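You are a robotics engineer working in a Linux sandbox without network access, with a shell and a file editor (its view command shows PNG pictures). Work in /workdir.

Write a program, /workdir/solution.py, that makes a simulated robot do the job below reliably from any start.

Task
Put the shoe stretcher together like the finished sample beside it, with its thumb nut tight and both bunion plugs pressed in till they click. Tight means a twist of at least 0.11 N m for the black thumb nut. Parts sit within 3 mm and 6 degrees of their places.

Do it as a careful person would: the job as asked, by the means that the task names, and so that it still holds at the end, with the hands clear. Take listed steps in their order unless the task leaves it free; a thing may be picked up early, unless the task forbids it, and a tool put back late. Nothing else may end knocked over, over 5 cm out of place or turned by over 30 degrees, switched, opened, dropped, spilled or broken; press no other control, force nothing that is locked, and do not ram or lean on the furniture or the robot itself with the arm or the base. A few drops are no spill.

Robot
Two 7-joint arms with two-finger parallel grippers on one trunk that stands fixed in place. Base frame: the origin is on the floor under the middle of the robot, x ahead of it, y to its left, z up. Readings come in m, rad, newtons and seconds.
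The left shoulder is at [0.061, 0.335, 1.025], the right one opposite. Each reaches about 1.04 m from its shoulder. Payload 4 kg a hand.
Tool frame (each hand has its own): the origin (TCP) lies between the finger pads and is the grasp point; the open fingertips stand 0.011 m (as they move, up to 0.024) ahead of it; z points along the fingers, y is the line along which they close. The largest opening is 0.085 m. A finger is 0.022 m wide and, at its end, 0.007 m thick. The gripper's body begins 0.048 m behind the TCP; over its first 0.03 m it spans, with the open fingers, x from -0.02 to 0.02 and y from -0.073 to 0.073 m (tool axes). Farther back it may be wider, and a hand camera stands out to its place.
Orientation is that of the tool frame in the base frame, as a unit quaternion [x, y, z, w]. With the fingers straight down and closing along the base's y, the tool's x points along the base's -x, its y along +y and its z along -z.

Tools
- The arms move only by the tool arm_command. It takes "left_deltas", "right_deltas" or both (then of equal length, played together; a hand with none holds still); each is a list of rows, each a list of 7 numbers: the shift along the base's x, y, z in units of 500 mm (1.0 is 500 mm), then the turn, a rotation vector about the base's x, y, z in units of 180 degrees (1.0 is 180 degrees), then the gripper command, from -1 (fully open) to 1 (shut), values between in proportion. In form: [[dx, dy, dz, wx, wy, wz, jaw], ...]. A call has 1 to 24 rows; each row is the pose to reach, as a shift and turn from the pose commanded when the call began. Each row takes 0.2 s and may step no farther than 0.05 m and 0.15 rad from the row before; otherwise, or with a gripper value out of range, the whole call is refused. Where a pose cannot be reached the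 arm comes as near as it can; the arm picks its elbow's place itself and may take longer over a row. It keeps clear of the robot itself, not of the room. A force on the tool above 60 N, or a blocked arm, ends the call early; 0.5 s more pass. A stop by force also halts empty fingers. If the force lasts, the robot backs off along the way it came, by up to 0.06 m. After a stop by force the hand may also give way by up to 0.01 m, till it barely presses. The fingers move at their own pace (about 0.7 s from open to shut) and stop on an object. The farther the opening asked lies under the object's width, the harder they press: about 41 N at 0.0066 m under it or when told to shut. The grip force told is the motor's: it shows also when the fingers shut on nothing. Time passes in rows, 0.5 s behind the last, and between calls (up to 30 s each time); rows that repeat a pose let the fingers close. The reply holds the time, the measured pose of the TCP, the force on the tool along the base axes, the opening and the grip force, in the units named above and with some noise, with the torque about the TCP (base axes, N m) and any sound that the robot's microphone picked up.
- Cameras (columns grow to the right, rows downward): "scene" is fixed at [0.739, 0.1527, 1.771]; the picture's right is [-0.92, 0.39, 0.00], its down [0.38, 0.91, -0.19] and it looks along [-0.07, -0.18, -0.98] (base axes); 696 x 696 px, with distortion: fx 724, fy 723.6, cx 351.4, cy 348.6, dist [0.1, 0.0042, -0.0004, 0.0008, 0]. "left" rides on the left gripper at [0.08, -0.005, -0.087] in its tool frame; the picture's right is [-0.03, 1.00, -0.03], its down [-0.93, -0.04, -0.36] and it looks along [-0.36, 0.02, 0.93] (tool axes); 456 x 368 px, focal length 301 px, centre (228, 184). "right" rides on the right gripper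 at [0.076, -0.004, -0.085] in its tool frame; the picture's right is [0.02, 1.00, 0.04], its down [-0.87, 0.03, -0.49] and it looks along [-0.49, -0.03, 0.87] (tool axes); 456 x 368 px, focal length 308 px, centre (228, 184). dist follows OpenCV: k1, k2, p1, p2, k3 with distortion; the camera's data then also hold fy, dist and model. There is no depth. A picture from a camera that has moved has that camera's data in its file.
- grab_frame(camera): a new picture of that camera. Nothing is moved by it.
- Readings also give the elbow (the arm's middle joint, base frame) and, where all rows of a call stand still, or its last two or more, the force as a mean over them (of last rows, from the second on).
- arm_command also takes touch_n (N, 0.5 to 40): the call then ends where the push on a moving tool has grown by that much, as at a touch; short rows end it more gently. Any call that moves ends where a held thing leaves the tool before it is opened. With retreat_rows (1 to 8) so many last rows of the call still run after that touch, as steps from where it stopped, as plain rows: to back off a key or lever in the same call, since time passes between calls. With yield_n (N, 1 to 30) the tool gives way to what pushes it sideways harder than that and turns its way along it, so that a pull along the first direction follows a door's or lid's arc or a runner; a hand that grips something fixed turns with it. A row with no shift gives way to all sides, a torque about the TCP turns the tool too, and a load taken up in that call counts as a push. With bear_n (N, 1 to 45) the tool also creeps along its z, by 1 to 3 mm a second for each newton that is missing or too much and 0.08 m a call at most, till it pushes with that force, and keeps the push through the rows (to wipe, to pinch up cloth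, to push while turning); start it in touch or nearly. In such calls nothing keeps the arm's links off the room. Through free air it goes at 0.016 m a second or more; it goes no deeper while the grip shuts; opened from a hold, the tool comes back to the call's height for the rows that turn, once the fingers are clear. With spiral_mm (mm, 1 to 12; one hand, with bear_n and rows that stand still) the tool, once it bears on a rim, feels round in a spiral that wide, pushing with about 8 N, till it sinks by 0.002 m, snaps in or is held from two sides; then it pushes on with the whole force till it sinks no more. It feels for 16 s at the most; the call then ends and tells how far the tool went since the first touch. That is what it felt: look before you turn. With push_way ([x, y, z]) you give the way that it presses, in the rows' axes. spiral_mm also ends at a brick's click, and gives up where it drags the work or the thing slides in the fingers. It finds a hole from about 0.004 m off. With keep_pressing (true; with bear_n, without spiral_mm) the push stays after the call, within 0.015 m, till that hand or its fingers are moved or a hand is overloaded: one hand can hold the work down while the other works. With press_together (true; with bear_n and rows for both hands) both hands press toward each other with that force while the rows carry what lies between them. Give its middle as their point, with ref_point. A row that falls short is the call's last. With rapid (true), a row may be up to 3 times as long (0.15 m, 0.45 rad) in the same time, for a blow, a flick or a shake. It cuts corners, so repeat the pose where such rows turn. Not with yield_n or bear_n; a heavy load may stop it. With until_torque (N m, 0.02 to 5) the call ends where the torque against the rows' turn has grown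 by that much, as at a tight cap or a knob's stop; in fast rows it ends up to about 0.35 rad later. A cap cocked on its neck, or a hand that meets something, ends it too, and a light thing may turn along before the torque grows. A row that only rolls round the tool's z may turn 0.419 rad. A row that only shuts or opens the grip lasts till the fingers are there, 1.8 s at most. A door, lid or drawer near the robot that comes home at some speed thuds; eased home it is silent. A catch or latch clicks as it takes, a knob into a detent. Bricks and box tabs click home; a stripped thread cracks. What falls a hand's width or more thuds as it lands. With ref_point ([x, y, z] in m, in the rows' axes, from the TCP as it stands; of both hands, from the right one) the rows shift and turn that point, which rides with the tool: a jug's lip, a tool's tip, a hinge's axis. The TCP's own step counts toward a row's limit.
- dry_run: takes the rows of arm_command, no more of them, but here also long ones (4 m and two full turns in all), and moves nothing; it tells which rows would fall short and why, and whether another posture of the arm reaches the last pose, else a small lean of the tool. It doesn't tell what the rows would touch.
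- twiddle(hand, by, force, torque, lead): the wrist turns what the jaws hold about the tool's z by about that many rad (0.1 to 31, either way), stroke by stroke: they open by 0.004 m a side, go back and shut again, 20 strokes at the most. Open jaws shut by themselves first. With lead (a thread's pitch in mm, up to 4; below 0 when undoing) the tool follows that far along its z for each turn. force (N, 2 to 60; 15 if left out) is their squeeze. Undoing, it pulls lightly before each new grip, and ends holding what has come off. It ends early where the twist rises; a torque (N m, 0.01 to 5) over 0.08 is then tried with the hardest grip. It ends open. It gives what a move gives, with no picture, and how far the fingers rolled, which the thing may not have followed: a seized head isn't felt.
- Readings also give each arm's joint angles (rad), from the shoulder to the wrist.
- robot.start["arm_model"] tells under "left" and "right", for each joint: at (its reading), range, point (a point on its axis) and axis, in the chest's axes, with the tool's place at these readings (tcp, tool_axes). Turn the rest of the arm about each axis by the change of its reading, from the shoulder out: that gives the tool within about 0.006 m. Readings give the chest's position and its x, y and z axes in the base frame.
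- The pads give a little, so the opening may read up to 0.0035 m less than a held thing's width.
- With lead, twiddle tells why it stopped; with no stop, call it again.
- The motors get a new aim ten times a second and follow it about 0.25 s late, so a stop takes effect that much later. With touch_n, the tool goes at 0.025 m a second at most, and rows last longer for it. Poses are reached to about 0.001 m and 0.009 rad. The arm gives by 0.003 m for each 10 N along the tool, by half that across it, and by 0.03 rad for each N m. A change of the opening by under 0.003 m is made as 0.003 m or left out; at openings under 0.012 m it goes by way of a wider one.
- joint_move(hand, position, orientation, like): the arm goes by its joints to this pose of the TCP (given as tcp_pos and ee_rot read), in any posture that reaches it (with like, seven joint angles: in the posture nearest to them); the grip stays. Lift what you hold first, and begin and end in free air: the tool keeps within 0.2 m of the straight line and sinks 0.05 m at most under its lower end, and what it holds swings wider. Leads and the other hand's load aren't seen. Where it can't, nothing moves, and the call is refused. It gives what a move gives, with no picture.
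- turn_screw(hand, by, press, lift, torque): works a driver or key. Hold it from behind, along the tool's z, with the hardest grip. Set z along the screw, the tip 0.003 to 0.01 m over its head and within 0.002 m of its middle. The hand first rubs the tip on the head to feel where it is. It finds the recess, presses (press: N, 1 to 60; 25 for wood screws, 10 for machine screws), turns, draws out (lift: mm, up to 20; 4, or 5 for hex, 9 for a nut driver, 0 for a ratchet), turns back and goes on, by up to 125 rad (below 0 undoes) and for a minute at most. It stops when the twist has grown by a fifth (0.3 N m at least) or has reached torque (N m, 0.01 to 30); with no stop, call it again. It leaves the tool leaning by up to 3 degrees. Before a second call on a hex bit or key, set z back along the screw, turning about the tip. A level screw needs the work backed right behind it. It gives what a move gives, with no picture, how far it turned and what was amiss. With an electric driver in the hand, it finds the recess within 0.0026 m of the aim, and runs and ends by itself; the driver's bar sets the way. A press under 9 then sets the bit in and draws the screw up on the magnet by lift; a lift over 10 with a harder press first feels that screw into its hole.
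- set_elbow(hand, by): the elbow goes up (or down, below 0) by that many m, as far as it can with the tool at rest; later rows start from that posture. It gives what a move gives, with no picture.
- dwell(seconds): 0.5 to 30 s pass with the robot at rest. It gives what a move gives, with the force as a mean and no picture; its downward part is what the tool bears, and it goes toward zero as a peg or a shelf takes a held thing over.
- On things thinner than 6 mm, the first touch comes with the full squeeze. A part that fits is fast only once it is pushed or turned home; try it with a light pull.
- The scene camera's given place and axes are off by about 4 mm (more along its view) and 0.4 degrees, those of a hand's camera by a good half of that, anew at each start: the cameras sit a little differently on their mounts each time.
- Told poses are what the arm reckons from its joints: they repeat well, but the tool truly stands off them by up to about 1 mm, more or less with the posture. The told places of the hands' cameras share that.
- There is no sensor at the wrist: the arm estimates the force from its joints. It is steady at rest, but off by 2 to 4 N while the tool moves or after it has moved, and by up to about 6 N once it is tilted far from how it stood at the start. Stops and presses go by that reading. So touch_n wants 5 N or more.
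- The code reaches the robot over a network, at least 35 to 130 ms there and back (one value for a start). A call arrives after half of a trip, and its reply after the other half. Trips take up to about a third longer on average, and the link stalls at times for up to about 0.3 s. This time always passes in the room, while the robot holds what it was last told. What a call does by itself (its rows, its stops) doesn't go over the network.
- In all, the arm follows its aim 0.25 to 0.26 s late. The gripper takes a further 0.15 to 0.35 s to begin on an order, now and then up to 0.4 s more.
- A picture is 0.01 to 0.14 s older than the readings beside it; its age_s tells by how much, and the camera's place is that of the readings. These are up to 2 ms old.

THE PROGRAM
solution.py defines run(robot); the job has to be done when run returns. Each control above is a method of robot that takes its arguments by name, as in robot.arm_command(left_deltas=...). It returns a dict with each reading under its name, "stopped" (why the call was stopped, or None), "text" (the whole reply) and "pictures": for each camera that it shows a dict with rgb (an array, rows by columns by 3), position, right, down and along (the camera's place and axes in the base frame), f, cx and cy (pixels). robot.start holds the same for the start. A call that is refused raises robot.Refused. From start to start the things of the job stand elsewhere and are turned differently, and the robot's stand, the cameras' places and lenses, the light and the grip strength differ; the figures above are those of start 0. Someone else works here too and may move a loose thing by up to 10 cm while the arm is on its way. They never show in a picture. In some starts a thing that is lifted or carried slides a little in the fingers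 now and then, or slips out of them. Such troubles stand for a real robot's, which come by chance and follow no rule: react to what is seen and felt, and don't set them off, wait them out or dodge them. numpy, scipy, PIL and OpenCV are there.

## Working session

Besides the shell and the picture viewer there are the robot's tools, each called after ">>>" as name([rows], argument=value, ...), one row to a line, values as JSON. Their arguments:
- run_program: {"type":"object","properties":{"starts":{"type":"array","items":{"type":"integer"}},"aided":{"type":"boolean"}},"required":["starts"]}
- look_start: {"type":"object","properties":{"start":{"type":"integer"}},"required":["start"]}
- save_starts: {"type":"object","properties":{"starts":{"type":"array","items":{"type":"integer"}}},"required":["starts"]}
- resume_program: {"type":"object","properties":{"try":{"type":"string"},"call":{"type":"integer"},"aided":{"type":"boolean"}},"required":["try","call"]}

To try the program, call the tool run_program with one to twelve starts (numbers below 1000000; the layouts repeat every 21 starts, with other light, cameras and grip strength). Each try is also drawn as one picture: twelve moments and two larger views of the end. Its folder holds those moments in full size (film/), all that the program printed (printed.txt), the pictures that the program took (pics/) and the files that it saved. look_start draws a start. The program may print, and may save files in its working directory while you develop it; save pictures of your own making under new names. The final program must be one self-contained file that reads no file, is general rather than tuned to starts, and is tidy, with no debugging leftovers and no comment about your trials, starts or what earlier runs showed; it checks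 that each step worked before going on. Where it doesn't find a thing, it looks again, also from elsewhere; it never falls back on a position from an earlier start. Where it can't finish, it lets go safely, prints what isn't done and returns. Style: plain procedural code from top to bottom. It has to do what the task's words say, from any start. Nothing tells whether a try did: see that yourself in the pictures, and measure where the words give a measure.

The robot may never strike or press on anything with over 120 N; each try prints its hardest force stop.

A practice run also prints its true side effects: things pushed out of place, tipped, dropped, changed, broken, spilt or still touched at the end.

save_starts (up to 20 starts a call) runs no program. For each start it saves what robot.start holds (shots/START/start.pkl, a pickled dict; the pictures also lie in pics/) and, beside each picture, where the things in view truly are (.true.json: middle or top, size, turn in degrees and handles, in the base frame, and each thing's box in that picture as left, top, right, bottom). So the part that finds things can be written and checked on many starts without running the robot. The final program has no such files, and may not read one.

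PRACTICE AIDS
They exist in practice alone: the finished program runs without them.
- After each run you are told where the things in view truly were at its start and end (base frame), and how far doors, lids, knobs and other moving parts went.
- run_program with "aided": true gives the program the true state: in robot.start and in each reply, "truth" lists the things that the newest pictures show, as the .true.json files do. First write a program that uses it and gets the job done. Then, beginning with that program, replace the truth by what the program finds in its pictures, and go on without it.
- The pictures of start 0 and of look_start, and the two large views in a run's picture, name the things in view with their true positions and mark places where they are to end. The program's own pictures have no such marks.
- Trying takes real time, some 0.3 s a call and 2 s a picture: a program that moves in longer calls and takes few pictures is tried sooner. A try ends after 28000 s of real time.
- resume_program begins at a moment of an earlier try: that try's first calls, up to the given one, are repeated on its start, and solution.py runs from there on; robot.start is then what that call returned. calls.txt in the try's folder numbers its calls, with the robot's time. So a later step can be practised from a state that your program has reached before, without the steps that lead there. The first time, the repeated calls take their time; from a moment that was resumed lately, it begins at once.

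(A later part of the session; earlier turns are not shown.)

```bash
cd /workdir && wc -l src/*.py && cat src/10_base.py src/20_shapes.py
```

```text
   83 src/10_base.py
  178 src/20_shapes.py
  158 src/30_fit.py
  140 src/35_find.py
  135 src/40_arm.py
  271 src/50_plan.py
  234 src/60_look.py
  326 src/70_work.py
 1525 total
"""Puts a shoe stretcher together: toe blocks, heel, bridge plate, thumb nut and two bunion plugs."""
import functools
import itertools

import cv2
import numpy as np
from numpy.linalg import inv, norm
from scipy.interpolate import PchipInterpolator
from scipy.ndimage import maximum_filter1d
from scipy.spatial import ConvexHull
from scipy.spatial.transform import Rotation

MM = 0.001
PI = np.pi
UP = np.array([0.0, 0.0, 1.0])
DOWN = np.diag([-1.0, 1.0, -1.0, 1.0])      # fingers straight down, camera toward the robot
SIDE = {'left': 1, 'right': -1}
UPPER_ARM, FOREARM, WRIST_TO_TCP = 0.4208, 0.3143, 0.3095
FULL_OPENING = 0.085

STATE = {}      # the robot, its last readings, the cameras' mounts, the parts' size and what is built
SHAPE = {}      # name -> the convex pieces and hole rims of that thing, in its own frame
PLACE = {}      # name -> the pose of that thing in the base frame, as last seen
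HELD = {}       # hand -> the name of the part in it and that part's pose in the tool frame


class Trouble(Exception):
    """A step did not work."""


# ---------------------------------------------------------------- poses (4 x 4 matrices)

def unit(v):
    return np.asarray(v, float) / (norm(v, axis=-1, keepdims=True) + 1e-12)


def wrap(angle):
    return (angle + PI) % (2 * PI) - PI


def shift(x=0.0, y=0.0, z=0.0):
    T = np.eye(4)
    T[:3, 3] = x, y, z
    return T


def turn(x=0.0, y=0.0, z=0.0):
    T = np.eye(4)
    T[:3, :3] = cv2.Rodrigues(np.array([x, y, z], float))[0]
    return T


def at(T, point):
    """The pose T, moved to that point."""
    return shift(*(point - T[:3, 3])) @ T


def put(T, points):
    return np.asarray(points) @ T[:3, :3].T + T[:3, 3]


def rotvec(T):
    return Rotation.from_matrix(T[:3, :3]).as_rotvec()


def between(a, b):
    """The shortest turn from direction a to direction b, as a rotation vector."""
    c = np.array([a[1] * b[2] - a[2] * b[1], a[2] * b[0] - a[0] * b[2], a[0] * b[1] - a[1] * b[0]])
    return unit(c) * np.arctan2(norm(c), np.dot(a, b))


def heading(T):
    return np.arctan2(T[1, 0], T[0, 0])


def apart(A, B):
    return norm(A[:3, 3] - B[:3, 3])


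def tilt(T):
    return np.arccos(np.clip(T[2, 2], -1, 1))


# ---------------------------------------------------------------- shapes (drawn in mm)
# A part stands on z = 0 and its x points toward the stretcher's toe.
# A plug's origin lies under its head, and its z runs from the stem to the dome.

TOE_STATIONS = np.array([0, .12, .25, .36, .5, .62, .74, .84, .91, .96, .985, 1])
TOE_WIDTHS = [28.6, 32.3, 35.1, 36.5, 37.3, 36.9, 34.4, 29.8, 23.9, 16.9, 10.7, 6.1]
TOES = {'long toe block': (1, 139.2), 'short toe block': (-1, 129.8)}   # side of the spindle, length
PLUGS = ('first plug', 'second plug')
SPINDLE, HEEL, BRIDGE, NUT = 'spindle', 'heel block', 'bridge plate', 'thumb nut'
BOARD, HOLDER, SAMPLE, LABEL = 'board', 'holder', 'sample', 'label'
SEAT = {'long toe block': (55.6, 14.4, 2.8), 'short toe block': (55.6, -14.4, 2.8),
        HEEL: (-123.7, 0, 0), BRIDGE: (0, 0, 42.8), NUT: (0, 0, 51.3),
        PLUGS[0]: (57.5, 22.05, 30.2), PLUGS[1]: (57.5, -22.05, 30.2)}     # from the foot of the stud
# How high over its seat a part meets its pins, stud or hole, and from how high it may be let go.
MEETS = {**dict.fromkeys(TOES, 18.5), HEEL: 30, BRIDGE: 21, NUT: 12.5, **dict.fromkeys(PLUGS, 8)}
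LET_GO = {**dict.fromkeys(TOES, 14.5), HEEL: 3, BRIDGE: 3, NUT: 8, **dict.fromkeys(PLUGS, 6)}


def solid(rings, size):
    """A convex piece, lofted over rings of points; each edge knows the planes of its two faces."""
    g = np.asarray(rings, float) * size * MM
    count, n = g.shape[:2]
    v, ahead = g.reshape(-1, 3), np.roll(g, -1, 1)
    caps = np.cross(g, ahead).sum(1)
    faces = np.concatenate([np.tile(-caps[0], (1, n, 1)), np.cross(ahead[1:] - g[:-1], g[1:] - ahead[:-1]),
                            np.tile(caps[-1], (1, n, 1))])
    faces *= np.sign(caps[-1] @ (g[-1] - g[0]).mean(0)) / (norm(faces, axis=2, keepdims=True) + 1e-18)
    index = np.arange(count * n).reshape(count, n)
    a = np.r_[index.ravel(), index[:-1].ravel()]
    b = np.r_[np.roll(index, -1, 1).ravel(), index[1:].ravel()]
    normals = np.stack([np.concatenate([faces[:-1], faces[1:-1]]),
                        np.concatenate([faces[1:], np.roll(faces[1:-1], 1, 1)])]).reshape(2, -1, 3)
    return dict(v=v, a=v[a], b=v[b], normals=normals, sharp=np.sum(normals[0] * normals[1], 1) < 0.5,
                planes=np.unique(ConvexHull(v).equations.round(6), axis=0))


def circle(radius, n):
    angle = np.arange(n) * 2 * PI / n
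    return radius * np.c_[np.cos(angle), np.sin(angle)]


def rim(points, size):
    """The edge of a hole, counter-clockwise as seen from outside."""
    v = np.asarray(points, float) * size * MM
    return dict(v=v, a=v, b=np.roll(v, -1, 0), facing=unit(np.cross(v, np.roll(v, -1, 0)).sum(0)))


def hole(x, y, z, radius, slope=0.0):
    c = circle(radius, 16)
    return np.c_[c + [x, y], z + slope * c[:, 0]]


def prism(outline, low, high):
    return np.array([[(x, y, z) for x, y in outline] for z in (low, high)])


def lathe(profile, n=24):
    return np.array([np.c_[circle(radius, n), np.full(n, z)] for radius, z in profile])


def rounded(half_x, half_y, radius):
    corners = [(1, 1), (-1, 1), (-1, -1), (1, -1)]
    return [(sx * (half_x - radius) + radius * np.cos(a), sy * (half_y - radius) + radius * np.sin(a))
            for k, (sx, sy) in enumerate(corners) for a in (k + np.linspace(0, 1, 5)) * PI / 2]


def moved(shape, T):
    """The same shape, given in another frame."""
    pieces = []
    for piece in shape:
        piece = dict(piece, **{key: put(T, piece[key]) for key in 'vab'})
        if 'planes' in piece:
            piece.update(normals=piece['normals'] @ T[:3, :3].T, planes=piece['planes'] @ inv(T))
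        else:
            piece.update(facing=T[:3, :3] @ piece['facing'])
        pieces.append(piece)
    return pieces


def corners(name):
    return np.vstack([piece['v'] for piece in SHAPE[name]])


def middle(name, T):
    return put(T, (corners(name).min(0) + corners(name).max(0)) / 2)


def shapes_of(names):
    """The shapes of those things where they lie."""
    return [piece for name in names for piece in moved(SHAPE[name], PLACE[name])]


def toe_top(x):
    return min(40.0, 40.0 - 0.311 * (x + 39.8))


def toe_shape(side, length, size):
    """A toe block; its origin lies midway between its two pin holes."""
    stations = -74.4 + TOE_STATIONS * length
    stations[2] = -39.8
    xs = np.sort(np.r_[stations, (stations[1:] + stations[:-1]) / 2])
    arc = np.linspace(0, PI / 2, 9)
    rings = []
    for x, width in zip(xs, PchipInterpolator(stations, TOE_WIDTHS)(xs)):
        across = np.r_[0, 0.88, 0.965, np.abs(np.cos(arc)) ** 0.455]
        up = np.r_[0, 0, 0.048, 0.12 + 0.88 * np.sin(arc) ** 0.455]
        rings.append(np.c_[np.full(12, x), side * (width * across - 8.63), toe_top(x) * up])
    holes = [hole(x, 0, toe_top(x), 3.07, -0.311) for x in (-28.6, 28.6)] + [hole(1.9, side * 7.65, 27.35, 2.45)]
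    return [solid(rings, size)] + [rim(points, size) for points in holes]


def spindle_shape(size):
    """The spindle; its origin lies under the stud."""
    edge = [(-21, 25.5), (28.9, 33.25), (68.8, 31.3), (95.4, 18.9)]
    pieces = [prism(edge + [(x, -y) for x, y in edge[::-1]], 0, 2.7),
              prism([(-21, 4.65), (21.1, 4.65), (21.1, -4.65), (-21, -4.65)], 2.7, 31.3),
              lathe([(2.9, 31.3), (2.9, 62.5), (1.9, 63.5)], 12)]
    pieces += [lathe([(2.5, 2.7), (2.5, 18), (1.3, 21)], 12) + [x, y, 0] for x in (27, 84.2) for y in (14.4, -14.4)]
    turned = [[(4, -189.2), (4, -21)], [(10.2, -98.8), (10.2, -94.2)], [(10.2, -153.2), (10.2, -148.6)],
              [(7.3, -221.8), (17.6, -215.3), (19.1, -205.5), (17.6, -195.7), (9.6, -189.2)]]
    pieces += [lathe(profile)[..., [2, 0, 1]] + [0, 0, 19.5] for profile in turned]
    return [solid(rings, size) for rings in pieces]


def seat(name):
    """The place of a part on the spindle."""
    return shift(*np.multiply(SEAT[name], STATE['size'] * MM))


def make_shapes(size):
    STATE['size'] = size
    for name, (side, length) in TOES.items():
        SHAPE[name] = toe_shape(side, length, size)
    SHAPE[SPINDLE] = spindle_shape(size)
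    back = [(3 - 26.8 * np.cos(a), 25.75 * np.sin(a)) for a in np.linspace(-PI / 2, PI / 2, 21)]
    SHAPE[HEEL] = [solid(prism([(23.8, -24.8)] + back + [(23.8, 24.8)], 0, 49.6), size),
                   rim([(23.8, 5.2, 0), (23.8, 5.2, 23.9), (23.8, -5.2, 23.9), (23.8, -5.2, 0)], size)]
    SHAPE[BRIDGE] = [solid(prism(rounded(12.2, 22, 5.9), 0, 8.4), size), rim(hole(0, 0, 8.4, 3.3), size)]
    SHAPE[NUT] = [solid(lathe([(12.35, 0), (12.35, 13)]), size), rim(hole(0, 0, 13, 3.3), size)]
    for name in PLUGS:
        SHAPE[name] = [solid(lathe([(7.75, 0), (7.75, 8.45), (6.5, 11.1), (3.9, 12.9), (0.8, 13.7)]), size),
                       solid(lathe([(1.4, -7.7), (2.45, -6.5), (2.45, 0)], 12), size)]
    SHAPE[BOARD] = [solid(prism(rounded(371.5, 167, 8), -11.5, 0), size)]
    SHAPE[HOLDER] = [solid(prism(rounded(39, 12.5, 2), 0, 10), size)] + [rim(hole(x, 0, 10, 2.7), size) for x in (-26, 26)]
    SHAPE[LABEL] = [solid(prism(rounded(62.5, 16.5, 0.5), 0, 0.6), size)]
    SHAPE[SAMPLE] = SHAPE[SPINDLE] + [piece for name in SEAT for piece in moved(SHAPE[name], seat(name))]


def set_built(names):
    """From here on these parts count as pieces of the spindle."""
    STATE['built'] = names
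    SHAPE[SPINDLE] = spindle_shape(STATE['size']) + [piece for name in names for piece in moved(SHAPE[name], seat(name))]
    for name in names:
        PLACE.pop(name, None)


def tip_lead(width):
    """How far the fingertips stand ahead of the TCP at that opening."""
    return (np.sqrt(57.15 ** 2 - (width / MM / 2 - 5.2) ** 2) - 32.55) * MM


def finger_shape(width):
    """The pads and the plates behind them, in the tool frame."""
    tip, half = tip_lead(width) / MM, width / MM / 2
    outline = [(x, z + tip - 10) for x, z in rounded(10.89, 10, 4.87)[:10]] + [(-10.89, tip - 37.2), (10.89, tip - 37.2)]
    return [solid(prism(outline, side * (half + near), side * (half + far))[..., [0, 2, 1]], 1)
            for side in (1, -1) for near, far in ((-0.08, 1.36), (1.36, 6.53))]


def knuckle_shape(width):
    """Roughly the rest of the fingers, in the tool frame."""
    tip, half = tip_lead(width) / MM, width / MM / 2
    support = [(half + 6, tip - 6), (half + 13.5, tip - 6), (half + 13.5, tip - 37), (half + 6, tip - 37)]
    links = [(half, tip - 37), (half + 14, tip - 37), (half + 31, tip - 44), (half / 3 + 61, -72), (half / 3 + 55, -90), (5, -90)]
    return [solid(prism(np.multiply(outline, [side, 1]), -thick, thick)[..., [2, 0, 1]], 1)
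            for side in (1, -1) for outline, thick in ((support, 7.5), (links, 17))]
```

```bash
cd /workdir && cat src/70_work.py
```

```text
# ---------------------------------------------------------------- handling parts

def take(hand, name, grasp):
    """Shuts the hand on a thing where it lies."""
    free_way_for(hand)
    open_wide(hand)
    views = views_round(hand, shift(z=0.035) @ grasp['pose'] @ grasp['T'], 0.03)
    T, share, _ = fit(covered(views, besides(name)), SHAPE[name], grasp['pose'], [2 * MM] * 3 + [0, 0, 0.03])
    last_share = fit(covered(views[-1:], besides(name)), SHAPE[name], T, [MM, MM, 0, 0, 0, 0], (1.5, 1))[1]
    if min(share, last_share + 0.1) < 0.5 or apart(T, grasp['pose']) > 5 * MM:
        raise Trouble(f'the {name} has been moved')
    goal = T @ grasp['T']
    grip(hand, grasp['opening'])
    settle(hand, shift(z=(tool(hand) - goal)[2, 3]) @ goal)
    if lower(hand, goal, 8):
        if apart(tool(hand), goal) > 3 * MM:
            raise Trouble(f'something is in the way at the {name}')
        move(hand, shift(z=MM) @ tool(hand))
    hold = inv(tool(hand)) @ T
    width = grip(hand, max(grasp['width'] - 0.014, 0))
    if abs(width - grasp['width']) > (4 if grasp['square'] else 9) * MM:
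        raise Trouble(f'the fingers missed the {name}')
    HELD[hand] = name, shift(y=(inv(grasp['T']) - hold)[1, 3]) @ hold
    STATE['last seen'][name] = PLACE.pop(name)


def check_hold(hand, view):
    """Sees how the part really lies in the fingers."""
    name, hold = HELD[hand]
    view = dict(view, cover=view['fingers'])
    pads = view['tool'] @ shift(z=0.015)
    leeway = [MM, MM, MM, 0.02, 0.03, 0.02]
    T, share, _ = fit([view], SHAPE[name], view['tool'] @ hold, leeway, frame=pads)
    if share < 0.85:
        for x, z, pitch in itertools.product((-3 * MM, 3 * MM), (-2 * MM, 4 * MM), (-0.15, 0, 0.15)):
            start = pose_change(pads, np.array([x, 0, z, 0, pitch, 0, 0])) @ view['tool'] @ hold
            other, better, _ = fit([view], SHAPE[name], start, np.multiply(leeway, [3, 1, 3, 1, 4, 1]), frame=pads)
            if better - 0.08 > share:
                T, share = other, better - 0.08
    if share < 0.4:
        raise Trouble(f'the {name} has slipped in the fingers')
    HELD[hand] = name, inv(view['tool']) @ T


def let_go(hand):
    """Opens the fingers a little and draws them up."""
    if hand in HELD:
        name, hold = HELD.pop(hand)
        PLACE[name] = tool(hand) @ hold
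    grip(hand, min(reading(hand, 'gripper_width') + 6.5 * MM, FULL_OPENING))
    move(hand, shift(z=0.025) @ tool(hand), 0.005)


def lay_down(hand, pose):
    """Carries the held part to a free spot and sets it down there."""
    goal = pose @ inv(HELD[hand][1])
    travel(hand, goal)
    if lower(hand, shift(z=-3 * MM) @ goal, 6):
        move(hand, shift(z=0.5 * MM) @ tool(hand))
    let_go(hand)


def put_on(hand, target):
    """Lowers the held part toward that pose on the spindle till it is engaged, and lets it go."""
    name = HELD[hand][0]
    over = shift(z=(MEETS[name] + 4) * MM)
    check_hold(hand, look(hand))
    views = views_round(hand, over @ PLACE[SPINDLE] @ target @ inv(HELD[hand][1]), 0.025)
    check_hold(hand, views[-1])
    sight_spindle(views)
    goal = over @ PLACE[SPINDLE] @ target @ inv(HELD[hand][1])
    move(hand, shift(z=(tool(hand) - goal)[2, 3]) @ goal)
    if lower(hand, goal, 10):
        raise Trouble(f'something is in the way of the {name}')
    for x, y in ((0, 0), (0, 0), (1, 0), (-1, 0), (0, 1), (0, -1)):
        view = look(hand)
        check_hold(hand, view)
        sight_spindle([view], [2 * MM, 2 * MM, 0, 0, 0, 0.005])
        goal = PLACE[SPINDLE] @ shift(0.7 * MM * x, 0.7 * MM * y) @ target @ inv(HELD[hand][1])
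        settle(hand, shift(z=-2 * MM) @ over @ goal)
        lower(hand, shift(z=-(12 if name in PLUGS else 3) * MM) @ goal, 12 if name in PLUGS else 7)
        if (tool(hand) - goal)[2, 3] < (LET_GO[name] + 1) * MM:
            let_go(hand)
            return
        move(hand, over @ goal, 0.005)
    raise Trouble(f'the {name} does not go on')


def slide_spindle(name):
    """Slides the spindle over the board to where that part can be worked on."""
    plan = plan_slide(name)
    if not plan:
        raise Trouble(f'there is no room to fit the {name}')
    hand, grasp, pose = plan
    take(hand, SPINDLE, grasp)
    goal = pose @ inv(HELD[hand][1])
    lower(hand, shift(z=(tool(hand) - goal)[2, 3]) @ goal, 14)
    let_go(hand)
    STATE['measured'].discard(SPINDLE)


def bring(name):
    """Takes a loose part one step on: onto the spindle if it can be done, else to where it can."""
    inspect(name)
    ways = {hand: ways_to_take(hand, name) for hand in SIDE}
    home = PLACE[SPINDLE] @ seat(name)
    room = heights_under(make_relief([name, SPINDLE]), 0, put(home, footprint(corners(name), 4 * MM))).max() < home[2, 3] + 2 * MM
    direct = room and best_carry({hand: square(ways[hand]) for hand in SIDE}, PLACE[SPINDLE] @ seats(name), make_relief([name]))
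    carry = direct or room and plan_stopover(name, PLACE[name], ways, {hand: ways_to_seat(hand, name) for hand in SIDE})
    if not carry:
        slide_spindle(name)
        return
    hand, grasp, pose = carry
    target = shift(z=-LET_GO[name] * MM) @ inv(PLACE[SPINDLE]) @ pose
    take(hand, name, grasp)
    move(hand, shift(z=0.02) @ tool(hand), 0.005)
    if direct:
        put_on(hand, target)
    else:
        lay_down(hand, pose)


def stand_over(name, hands, point, width, relief):
    """Brings a hand upright over a point of the spindle (mm). Gives it and its pose with the fingertips on that point."""
    plan = best_carry(dict.fromkeys(hands, upright_grasps(point, width)), [shift(z=8 * MM) @ PLACE[SPINDLE]], relief)
    if not plan:
        slide_spindle(name)
        raise Trouble(f'the {name} was out of reach')
    return plan[:2]


def give(hand, force):
    """How far the arm's joints let the tool shift and turn under that force on the fingertips."""
    T = tool(hand)
    joints = np.array([shoulder(hand), reading(hand, 'elbow'), put(T, [0, 0, -WRIST_TO_TCP])])
    turns = np.cross(put(T, [0, 0, 0.02]) - joints, force) / np.array([[1000], [1000], [400]])
    return np.cross(turns, T[:3, 3] - joints).sum(0), turns.sum(0)


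def press(hand, force, depth):
    """Pushes straight down, step by step, till something snaps or that force or depth is reached; then eases off."""
    start, rest, pushed, snapped = tool(hand), reading(hand, 'ft_force'), np.zeros(6), False
    for _ in range(30):
        now = tool(hand)
        step, twist = give(hand, -4 * UP)
        goal = at(turn(*twist) @ start, np.r_[start[:2, 3], now[2, 3]] + step)
        pushed += np.r_[(goal - now)[:3, 3], rotvec(goal @ inv(now))]
        reply = play(hand, line_to(hand, goal, 1.5 * MM) + [goal] * 2)
        snapped = 'heard: snap' in reply['text'] or 'heard: click' in reply['text']
        if reply['stopped']:
            return snapped
        if snapped or (reading(hand, 'ft_force') - rest)[2] > force or (start - tool(hand))[2, 3] > depth:
            break
    now = tool(hand)
    eased = at(turn(*-pushed[3:]) @ now, (2 * now - start)[:3, 3] - pushed[:3])
    play(hand, line_to(hand, eased, 5 * MM) + [eased] * 2)
    return snapped


def press_home(name, error):
    """Presses a part that stands proud down with the shut fingertips; tells whether it clicked."""
    top = (0, 0, 13.7) if name in PLUGS else (0, 0, 49.6) if name == HEEL else (0, 8 * TOES[name][0], 31)
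    hand, grasp = stand_over(name, SIDE, np.add(SEAT[name], top), 0, make_relief([name]))
    free_way_for(hand)
    open_wide(hand)
    sight_spindle(views_round(hand, shift(z=error[2, 3] + 0.03) @ PLACE[SPINDLE] @ grasp['T'], 0.03))
    goal = shift(z=error[2, 3] + 2 * MM) @ PLACE[SPINDLE] @ grasp['T']
    grip(hand, 0)
    settle(hand, goal)
    snapped = press(hand, 48 if name in PLUGS else 25, error[2, 3] + 6 * MM)
    move(hand, shift(z=0.02) @ goal, 0.006)
    return snapped


def straighten(name, error):
    """Pinches a plug that leans in its hole upright."""
    yaw = np.arctan2(error[1, 2], error[0, 2]) + PI / 2
    point = np.add(SEAT[name], (0, 0, max(error[2, 3] / MM + 1, 5)))
    grasps = [pinch(point, yaw + half + aside, 0, 15.5, 3 * abs(aside)) for half in (0, PI) for aside in (0, 0.3, -0.3, 0.6, -0.6)]
    plan = best_carry(dict.fromkeys(SIDE, grasps), [PLACE[SPINDLE]], make_relief([name]))
    if plan:
        hand, grasp, _ = plan
        free_way_for(hand)
        open_wide(hand)
        sight_spindle(views_round(hand, shift(z=0.03) @ PLACE[SPINDLE] @ grasp['T'], 0.03))
        grip(hand, grasp['width'] + 9 * MM)
        settle(hand, shift(z=0.016) @ PLACE[SPINDLE] @ grasp['T'])
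        lower(hand, PLACE[SPINDLE] @ grasp['T'], 6)
        grip(hand, grasp['width'] - 4 * MM)
        let_go(hand)


def refresh(*names):
    """Makes sure of the places of the spindle and of those parts."""
    find(SPINDLE, *names)
    need(SPINDLE, *names)
    if SPINDLE not in STATE['measured']:
        inspect(SPINDLE)


def over_seat(name):
    return SPINDLE in PLACE and name in PLACE and norm((PLACE[name] - PLACE[SPINDLE] @ seat(name))[:2, 3]) < 6 * MM


def fit_part(name):
    """Does what is next to get a part onto its seat; tells whether it sits there."""
    if not over_seat(name):
        refresh(name)
        bring(name)
    if not over_seat(name):
        return False
    error = off_seat(name)
    if name in PLUGS and over_seat(name) and error[2, 3] > 1.5 * MM:
        if tilt(error) > 0.055:
            straighten(name, error)
            error = off_seat(name)
        if over_seat(name) and tilt(error) < 0.09:
            press_home(name, error)
            error = off_seat(name)
    elif (name in TOES or name == HEEL) and over_seat(name) and 1.5 * MM < error[2, 3] < 0.016:
        press_home(name, error)
        error = off_seat(name)
    if sits(name, error, LET_GO[NUT] * MM if name == NUT else 0):
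        set_built(STATE['built'] + [name])
        return True
    if over_seat(name) and name not in PLUGS:
        bring(name)
    return False


def sits(name, error, play_room=0.0):
    angle = tilt(error) if name in PLUGS + (NUT,) else norm(rotvec(error))
    return norm(error[:2, 3]) < 2.5 * MM and error[2, 3] < 1.5 * MM + play_room and angle < 0.1


def tighten_nut():
    """Runs the nut down and tightens it, while the other hand keeps the spindle from turning along."""
    refresh()
    hand, helper = nut_and_knob_hands()
    cage = best_carry({helper: knob_grasps()}, [PLACE[SPINDLE]], make_relief([SPINDLE]), 0.014)
    if not cage:
        slide_spindle(NUT)
        return False
    grasp = stand_over(NUT, [hand], np.add(SEAT[NUT], (0, 0, 2)), 24.7, None)[1]
    proud = max(off_seat(NUT)[2, 3], 0)
    set_built(STATE['built'] + [NUT])
    free_way_for(helper)
    open_wide(helper)
    sight_spindle(views_round(helper, shift(z=0.05) @ PLACE[SPINDLE] @ cage[1]['T'], 0.03), [2 * MM] * 3 + [0, 0, 0.005])
    grip(helper, cage[1]['width'] + 0.012)
    move(helper, shift(z=0.05) @ PLACE[SPINDLE] @ cage[1]['T'])
    if lower(helper, PLACE[SPINDLE] @ cage[1]['T'], 8):
        raise Trouble('something is in the way at the knob')
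    grip(helper, cage[1]['width'] + 1.5 * MM)
    open_wide(hand)
    sight_spindle(views_round(hand, shift(z=proud + 0.03) @ PLACE[SPINDLE] @ grasp['T'], 0.025))
    goal = shift(z=proud) @ PLACE[SPINDLE] @ grasp['T']
    grip(hand, grasp['width'] + 0.011)
    settle(hand, shift(z=0.015) @ goal)
    if lower(hand, goal, 8):
        raise Trouble('something is in the way at the nut')
    for _ in range(4):
        if 'stopped' in call('twiddle', hand=hand, by=31, lead=1.0, torque=0.3)['text']:
            break
    grip(hand, 0)
    rest, twist = reading(hand, 'ft_torque')[2], 0.0
    for _ in range(6):
        play(hand, [tool(hand) @ turn(z=0.025 * k) for k in (1, 2, 3)])
        twist = reading(hand, 'ft_torque')[2] - rest
        if twist > 0.38:
            break
    let_go(hand)
    let_go(helper)
    error = off_seat(NUT)
    set_built(STATE['built'] + [NUT])
    return twist > 0.28 and sits(NUT, error)


# ---------------------------------------------------------------- the job

def recover():
    """Sets down what the hands still hold, and takes them out of the work."""
    for hand in sorted(SIDE, key=lambda hand: -tool(hand)[2, 3]):
        if hand in HELD and reading(hand, 'gripper_width') < STATE['opening'][hand] + 3 * MM:
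            name, hold = HELD.pop(hand)
            STATE['last seen'][name] = tool(hand) @ hold
        try:
            if hand in HELD and HELD[hand][0] != SPINDLE:
                name, hold = HELD[hand]
                grasp = dict(T=inv(hold), width=float(reading(hand, 'gripper_width')), cost=0)
                carry = plan_stopover(name, STATE['last seen'][name], {hand: [grasp]})
                lay_down(hand, carry[2] if carry else STATE['last seen'][name])
        except Trouble:
            lower(hand, shift(z=PLACE[BOARD][2, 3] - tool(hand)[2, 3]) @ tool(hand), 6)
        if hand in HELD or reading(hand, 'finger_force') > 5:
            let_go(hand)
        park(hand)


def do_step(step):
    """Works at one step of the job till it is done; tells whether it is."""
    for _ in range(9):
        try:
            if step == 'survey':
                size_up()
                return True
            if tighten_nut() if step == 'tightening' else fit_part(step):
                return True
        except Trouble as trouble:
            print(f'{step}: {trouble}')
            try:
                recover()
            except Trouble as trouble:
                print(f'{step}: {trouble}')
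    return False


def run(robot):
    STATE.update({'robot': robot, 'readings': dict(robot.start), 'opening': dict.fromkeys(SIDE, FULL_OPENING), 'mount': {},
                  'told mount': {}, 'built': [], 'measured': set(), 'last seen': {}, 'not at': {}})
    HELD.clear()
    steps = ['survey', *TOES, HEEL, BRIDGE, NUT, 'tightening', *PLUGS]
    while steps and do_step(steps[0]):
        steps.pop(0)
    recover()
    print('Not done: ' + ', '.join(steps) if steps else 'The shoe stretcher is put together.')
```

```bash
cd /workdir && cat src/50_plan.py
```

```text
# ---------------------------------------------------------------- keeping clear of things

RELIEF_CORNER, RELIEF_CELLS = np.array([0.3, -0.75]), (1500, 800)     # a cell is a millimetre wide
BERTH = 8 * MM


def make_relief(without=()):
    """Two maps of the heights on the table: a close one for the fingers, one with a berth for all else."""
    heights = np.full(RELIEF_CELLS, ground(np.zeros(3)), np.float32)
    beyond = [solid(prism(np.add(rounded(*half, 1), centre), 0, 100), 1) for half, centre in
              (((700, 100), (0, 360)), ((100, 150), (-560, 150)), ((100, 150), (560, 150)))]
    for piece in shapes_of(set(PLACE) - set(without)) + moved(beyond, PLACE[BOARD]):
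        if 'planes' in piece:
            cells = (piece['v'][:, :2] - RELIEF_CORNER) / MM
            low, high = np.maximum(cells.min(0).astype(int), 0), np.maximum(cells.max(0).astype(int) + 2, 0)
            window = heights[low[1]:high[1], low[0]:high[0]]
            if window.size:
                under = np.zeros(window.shape, np.float32)
                paint(under, cells - low)
                rows, columns = np.nonzero(under)
                roof = piece['planes'][piece['planes'][:, 2] > 0.3]
                tops = -(((np.c_[columns, rows] + low) * MM + RELIEF_CORNER) @ roof[:, :2].T + roof[:, 3]) / roof[:, 2]
                window[rows, columns] = np.maximum(window[rows, columns], tops.min(1))
    return np.array([cv2.dilate(heights, np.ones((3, 3))), cv2.dilate(heights, np.ones((15, 15))) + BERTH])


def heights_under(relief, layer, points):
    cells = np.clip((points[..., 1::-1] - RELIEF_CORNER[::-1]) / MM + 0.5, 0, np.subtract(RELIEF_CELLS, 1)).astype(int)
    return relief[layer, cells[..., 0], cells[..., 1]]


def fill(boxes, gap):
    """Points that fill boxes, which are given in mm by their ranges in x, y and z."""
    return MM * np.array([point for box in boxes for point in itertools.product(
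        *(np.linspace(low, high, int(abs(high - low) / gap) + 2) for low, high in box))])


@functools.lru_cache(None)
def hand_points(width, opening):
    """Points of a hand that shuts from an opening onto a width (mm), and the map that each one goes by."""
    tip, half = tip_lead(width * MM) / MM, opening / 2
    pad = [((-x, x), (width / 2, half + 6.6), (tip - back, tip - front)) for x, back, front in ((11, 37, 4.5), (9.5, 2, 1.4), (6.3, 1, 0))]
    finger = fill(pad + [((-7.5, 7.5), (half + 10, half + 13.5), (tip - 44, tip - 6))], 4)
    wide = half / 4 + 65
    body = fill([((-14, 14), (-half - 30, half + 30), (tip - 60, tip - 48)), ((-20, 20), (-wide, wide), (-85, -60)),
                 ((-38, 38), (-38, 38), (-340, -90)), ((-57, 100), (-28, 28), (-120, -83)),
                 ((-40, 75), (-55, 55), (-160, -138))], 15)
    return np.vstack([finger, finger * [1, -1, 1], body]), np.repeat([0, 1], [2 * len(finger), len(body)])


def safe_levels(hand, poses, relief, opening=0.0):
    """For each pose, the height from which the hand, also opened that far, and its load are well clear of everything."""
    width = float(reading(hand, 'gripper_width'))
    points = hand_points(round(width / MM), round(max(width, opening) / MM))[0]
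    if hand in HELD:
        points = np.vstack([points, put(HELD[hand][1], corners(HELD[hand][0]))])
    return np.array([T[2, 3] + 6 * MM + np.max(heights_under(relief, 1, put(T, points)) - put(T, points)[:, 2]) for T in poses])


def travel(hand, goal):
    """Goes to the goal, or as near over it as is safe. A load is carried low; an empty hand passes over everything."""
    now, relief = tool(hand), make_relief()
    goal = shift(z=max(safe_levels(hand, [goal], relief)[0] - goal[2, 3], 0)) @ goal
    path = [now] + line_to(hand, goal, 0.02 if hand in HELD else 0.035, 4)
    levels = maximum_filter1d(safe_levels(hand, path, relief), 13)[::4]
    if (hand not in HELD or SPINDLE not in PLACE) and norm((goal - now)[:2, 3]) > 0.1:
        levels = np.maximum(levels, PLACE[BOARD][2, 3] + 0.11)
    rows = np.arange(len(levels))
    levels = np.max(levels - 0.012 * np.abs(rows - rows[:, None]), 1)
    path = [shift(z=max(level - T[2, 3], 0)) @ T for T, level in zip(path[::4], levels)]
    if apart(path[0], now) > 2 * MM:
        move(hand, path[0], 0.02)
    follow(hand, path[1:])
    if apart(path[-1], goal) > 2 * MM:
        move(hand, goal, 0.012)


# ---------------------------------------------------------------- choosing grasps

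def pinch(point, yaw, pitch, width, cost, roll=0.0):
    """A grasp from above whose pads reach down to that point (mm)."""
    T = shift(*np.multiply(point, STATE['size'] * MM)) @ shift(z=(4.9 + width / 2 * abs(roll)) * MM) @ turn(z=yaw) @ DOWN
    width *= STATE['size'] * MM
    T = T @ turn(y=pitch) @ turn(x=roll) @ shift(6 * MM * np.sign(pitch), 0, 4.9 * MM - tip_lead(width))
    return dict(T=T, width=width + abs(roll) * 0.012, cost=cost + abs(pitch) + 8 * abs(roll), square=roll == 0)


def plug_grasps():
    """Grasps of a plug's head from all round, and, for one that lies in a tight place, from end to end."""
    size = STATE['size'] * MM
    # The tool's pitch from the dome, and how far the head's middle is from the pad's middle line and from its tip (mm).
    holds = [(0, 0, 3.5), (0.4, 3, 3), (2.35, 0, 3.5), (-2.35, 0, 3.5), (2.35, -4, 6), (2.35, 4, 6), (-2.35, -4, 6), (-2.35, 4, 6)]
    for lean, offset, side in itertools.product((0.42, 0.34, 0.26, 0, -0.35), (6, 4, 2, 0, -6), (1, -1)):
        depth = 4.87 + (7.75 * size / MM - 5.8 - 6.1 * abs(np.sin(lean)) - offset * np.sin(lean)) / np.cos(lean)
        holds += [(side * (PI / 2 - lean), side * offset, depth)] * int(depth > 2.9)
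    grasps = []
    for pitch, offset, depth in holds:
        T = shift(z=4.5 * size) @ DOWN @ turn(y=pitch) @ shift(offset * MM, 0, depth * MM - tip_lead(15 * size))
        grasps.append(dict(T=T, width=15.5 * size, cost=1 - 0.15 * depth, square=True))
    for flip, offset in itertools.product((0, PI), (0, 6, -6)):
        T = shift(z=3 * size) @ turn(z=PI / 2) @ turn(x=PI / 2) @ turn(z=flip) @ shift(offset * MM, 0, 6 * MM - tip_lead(21 * size))
        grasps.append(dict(T=T, width=21.4 * size, cost=3 + abs(offset) / 10, square=False))
    return grasps


def grasps_of(name):
    """Ways to take a thing: the tool's pose in its frame, its width there, a cost, and whether the hold is square."""
    halves, pitches, each = (0, PI), (0, 0.3, -0.3, 0.55, -0.55), itertools.product
    if name in TOES:
        return [pinch((x, 10 * TOES[name][0], z), yaw, pitch, 37, abs(x + 8) / 25 + z / 40, roll)
                for (x, z), yaw, pitch, roll in each(((-8, 6), (-8, 15), (-28, 8), (10, 5), (6, 11)), halves, pitches,
                                                     (0, 0.25, -0.25, 0.45, -0.45))]
    if name == HEEL:
        return [pinch(point, yaw + across, pitch, width, cost) for (point, across, width, cost), yaw, pitch in
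                each((((8, 0, 25), 0, 51.5, 0), ((0, 0, 33), PI / 2, 47.6, 0.6)), halves, pitches)]
    if name == BRIDGE:
        return [pinch((0, 0, 1.5), yaw + across, pitch, width, cost) for (across, width, cost), yaw, pitch in
                each(((PI / 2, 24.4, 0), (0, 44, 0.3)), halves, pitches)]
    if name == NUT:
        return [pinch((0, 0, z), 0, pitch, 24.7, z / 5) for z, pitch in each((2, 5), pitches + (0.8, -0.8))]
    if name == SPINDLE:
        return [pinch((x, 0, 10), yaw, pitch, 8, 0) for x, yaw, pitch in each((-48, -70), halves, pitches)]
    return plug_grasps()


def grasp_costs(hand, poses, grasps, relief=None, spare=6 * MM):
    """What each grasp (columns) costs with the thing at each pose (rows); endless where the hand cannot go.

    With a relief, the hand must be clear of it with that much opening to spare.
    """
    tools = np.reshape(poses, (-1, 1, 4, 4)) @ np.reshape([grasp['T'] for grasp in grasps], (-1, 4, 4))
    costs = strain(hand, tools) + [grasp['cost'] for grasp in grasps] + np.where(tools[..., 2, 2] > -0.2, np.inf, 0)
    if relief is not None:
        for row, column in np.argwhere(np.isfinite(costs)):
            width = grasps[column]['width']
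            points, layers = hand_points(round(width / MM), round((width + spare) / MM))
            points = put(tools[row, column], points)
            if np.any(points[:, 2] < heights_under(relief, layers, points) + 0.3 * MM):
                costs[row, column] = np.inf
    return costs


def symmetries(name):
    count = 24 if name in PLUGS + (NUT,) else 2 if name == BRIDGE else 1
    return np.array([turn(z=a) for a in np.arange(count) * 2 * PI / count])


def ways_to_take(hand, name):
    """The grasps that are open to the hand where the thing lies, each with its pose and the opening to come with."""
    T, grasps, relief = PLACE[name], grasps_of(name), make_relief([name])
    hover = put(T, corners(name))[:, 2].min() - ground(middle(name, T))
    relief += hover if abs(hover) < 4 * MM else 0
    poses, ways = T @ symmetries(name), {}
    for spare, extra in ((7 * MM, 1.2), (12 * MM, 0.4), (18 * MM, 0)):
        costs = grasp_costs(hand, poses, grasps, relief, spare + 2 * MM) + extra
        for k, cost in enumerate(costs.min(0)):
            if cost < ways.get(k, {'cost': np.inf})['cost']:
                ways[k] = dict(grasps[k], pose=poses[costs[:, k].argmin()], opening=grasps[k]['width'] + spare, cost=cost)
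    return list(ways.values())


def seats(name):
    """The poses on the spindle in which a part may be let go."""
    return shift(z=LET_GO[name] * MM) @ seat(name) @ symmetries(name)


def best_carry(ways, poses, relief, spare=6 * MM):
    """The cheapest (hand, grasp, pose) that brings a thing to one of the poses, or None."""
    best, least = None, np.inf
    for hand, grasps in ways.items():
        costs = grasp_costs(hand, poses, grasps, relief, spare)
        if costs.min(initial=np.inf) < least:
            row, column = np.unravel_index(costs.argmin(), costs.shape)
            best, least = (hand, grasps[column], poses[row]), costs.min()
    return best


def least_costs(ways, poses):
    """For each pose of a thing, the cost of the cheapest of these grasps, by the arms' reach alone."""
    return np.min([grasp_costs(hand, poses, grasps).min(1, initial=np.inf) for hand, grasps in ways.items()], 0)


def square(grasps):
    return [grasp for grasp in grasps if grasp['square']]


def ways_to_seat(hand, name):
    """The grasps with which the hand could put the part on the spindle."""
    grasps = square(grasps_of(name))
    costs = grasp_costs(hand, PLACE[SPINDLE] @ seats(name), grasps, make_relief([name])).min(0)
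    return [dict(grasp, cost=cost) for grasp, cost in zip(grasps, costs) if np.isfinite(cost)]


def footprint(points, margin):
    """Points that cover the ground under these, and a margin round it."""
    hull = ConvexHull(points[:, :2]).equations
    cover = grid(0.3, 0.3, 6 * MM).reshape(-1, 3)
    return cover[np.max(cover[:, :2] @ hull[:, :2].T + hull[:, 2], 1) < margin]


def on_board(points, border):
    return np.all(np.abs(put(inv(PLACE[BOARD]), points))[:, :2] < corners(BOARD).max(0)[:2] - border)


def is_free(points, relief):
    return heights_under(relief, 1, points).max() < PLACE[BOARD][2, 3] + BERTH + 2 * MM


def plan_stopover(name, near, ways, onward=None):
    """(hand, grasp, pose) that lays a part on a free spot of the board, where one of the onward grasps can take it."""
    lying = resting(name, turn(y=PI / 2 if name in PLUGS else 0))
    relief, under = make_relief([name]), footprint(put(lying, corners(name)), 10 * MM)
    spots = np.array([PLACE[BOARD] @ shift(*point) for point in grid(0.33, 0.13, 0.025).reshape(-1, 3)])
    spots = (spots[:, None] @ [turn(z=a) for a in np.arange(12) * PI / 6]).reshape(-1, 4, 4)
    border, rolls = (0.04, (0, PI)) if name in PLUGS else (0, (0,))
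    poses = [T @ lying @ turn(z=roll) for T in spots if on_board(put(T, under), border) and is_free(put(T, under), relief)
             for roll in rolls]
    costs = least_costs(ways, poses) + (least_costs(onward, poses) if onward else 0) + [4 * apart(T, near) for T in poses]
    for k in np.argsort(costs)[:min(np.isfinite(costs).sum(), 400)]:
        carry = best_carry(ways, [shift(z=2 * MM) @ poses[k]], relief)
        if carry and (not onward or any(np.isfinite(grasp_costs(hand, [poses[k]], grasps, relief, 24 * MM)).any()
                                        for hand, grasps in onward.items())):
            return carry[:2] + (poses[k],)
    return None


def upright_grasps(point, width):
    """Poses of a hand that stands straight over a point of the spindle, with its fingertips there."""
    return [pinch(point, yaw, 0, width, 0) for yaw in np.arange(12) * PI / 6]


def knob_grasps():
    """Poses of a hand that stands round the knob and leans away from the nut."""
    width = 38.2 * STATE['size'] * MM
    knob = shift(*np.multiply([-205.5, 0, 19.5], STATE['size'] * MM))
    return [dict(T=knob @ turn(x=roll) @ turn(y=-lean) @ turn(z=yaw) @ DOWN @ shift(z=8 * MM - tip_lead(width)),
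                 width=width, cost=4 * abs(roll) + 2 * abs(lean - 0.5))
            for roll, lean, yaw in itertools.product((0, 0.2, -0.2), (0.3, 0.5, 0.7), (0, PI))]


def nut_and_knob_hands():
    return ('right', 'left') if PLACE[SPINDLE][1, 0] < 0 else ('left', 'right')


def plan_slide(name):
    """(hand, grasp, pose) that slides the spindle to where that part, the nut and the plugs can be worked on."""
    now, relief = PLACE[SPINDLE], make_relief([SPINDLE])
    ways = {hand: ways_to_take(hand, SPINDLE) for hand in SIDE}
    steps = np.array([(x, y, a) for x, y, _ in grid(0.16, 0.3, 0.02).reshape(-1, 3) for a in (0, 0.2, -0.2, 0.4, -0.4)])
    poses = np.array([shift(x, y) @ now @ turn(z=a) for x, y, a in steps])
    nut_hand, knob_hand = nut_and_knob_hands()
    costs = least_costs(ways, poses) + norm(steps * [4, 4, 1], axis=1) + np.where(norm(steps[:, :2], axis=1) < 0.01, np.inf, 0)
    needs = {part: least_costs(dict.fromkeys(SIDE, square(grasps_of(part))), poses @ seat(part)) for part in (*TOES, HEEL, BRIDGE)}
    needs[NUT] = least_costs({nut_hand: upright_grasps(SEAT[NUT], 25)}, poses) + least_costs({knob_hand: knob_grasps()}, poses)
    needs.update({plug: least_costs(dict.fromkeys(SIDE, upright_grasps(SEAT[plug], 0)), poses) for plug in PLUGS})
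    costs += needs[name] + sum(np.minimum(need, 3) for part, need in needs.items() if part not in STATE['built'])
    solids = [piece['v'] for piece in SHAPE[SPINDLE] if 'planes' in piece]
    body = np.vstack([footprint(v, 0) for v in solids] + [v[::4] for v in solids])
    finished = footprint(corners(SAMPLE), 7 * MM)
    for k in np.argsort(costs)[:np.isfinite(costs).sum()]:
        if on_board(put(poses[k], finished), 0) and is_free(put(poses[k], finished), relief):
            stages = [shift(x, y) @ now @ turn(z=a) for x, y, a in np.linspace(0.1, 1, 19)[:, None] * steps[k]]
            if max(heights_under(relief, 0, put(T, body)).max() for T in stages) < now[2, 3] + 4 * MM:
                for hand, grasps in ways.items():
                    worst = grasp_costs(hand, stages[::2], grasps, relief).max(0)
                    if np.isfinite(worst).any():
                        return hand, grasps[worst.argmin()], poses[k]
    return None
```

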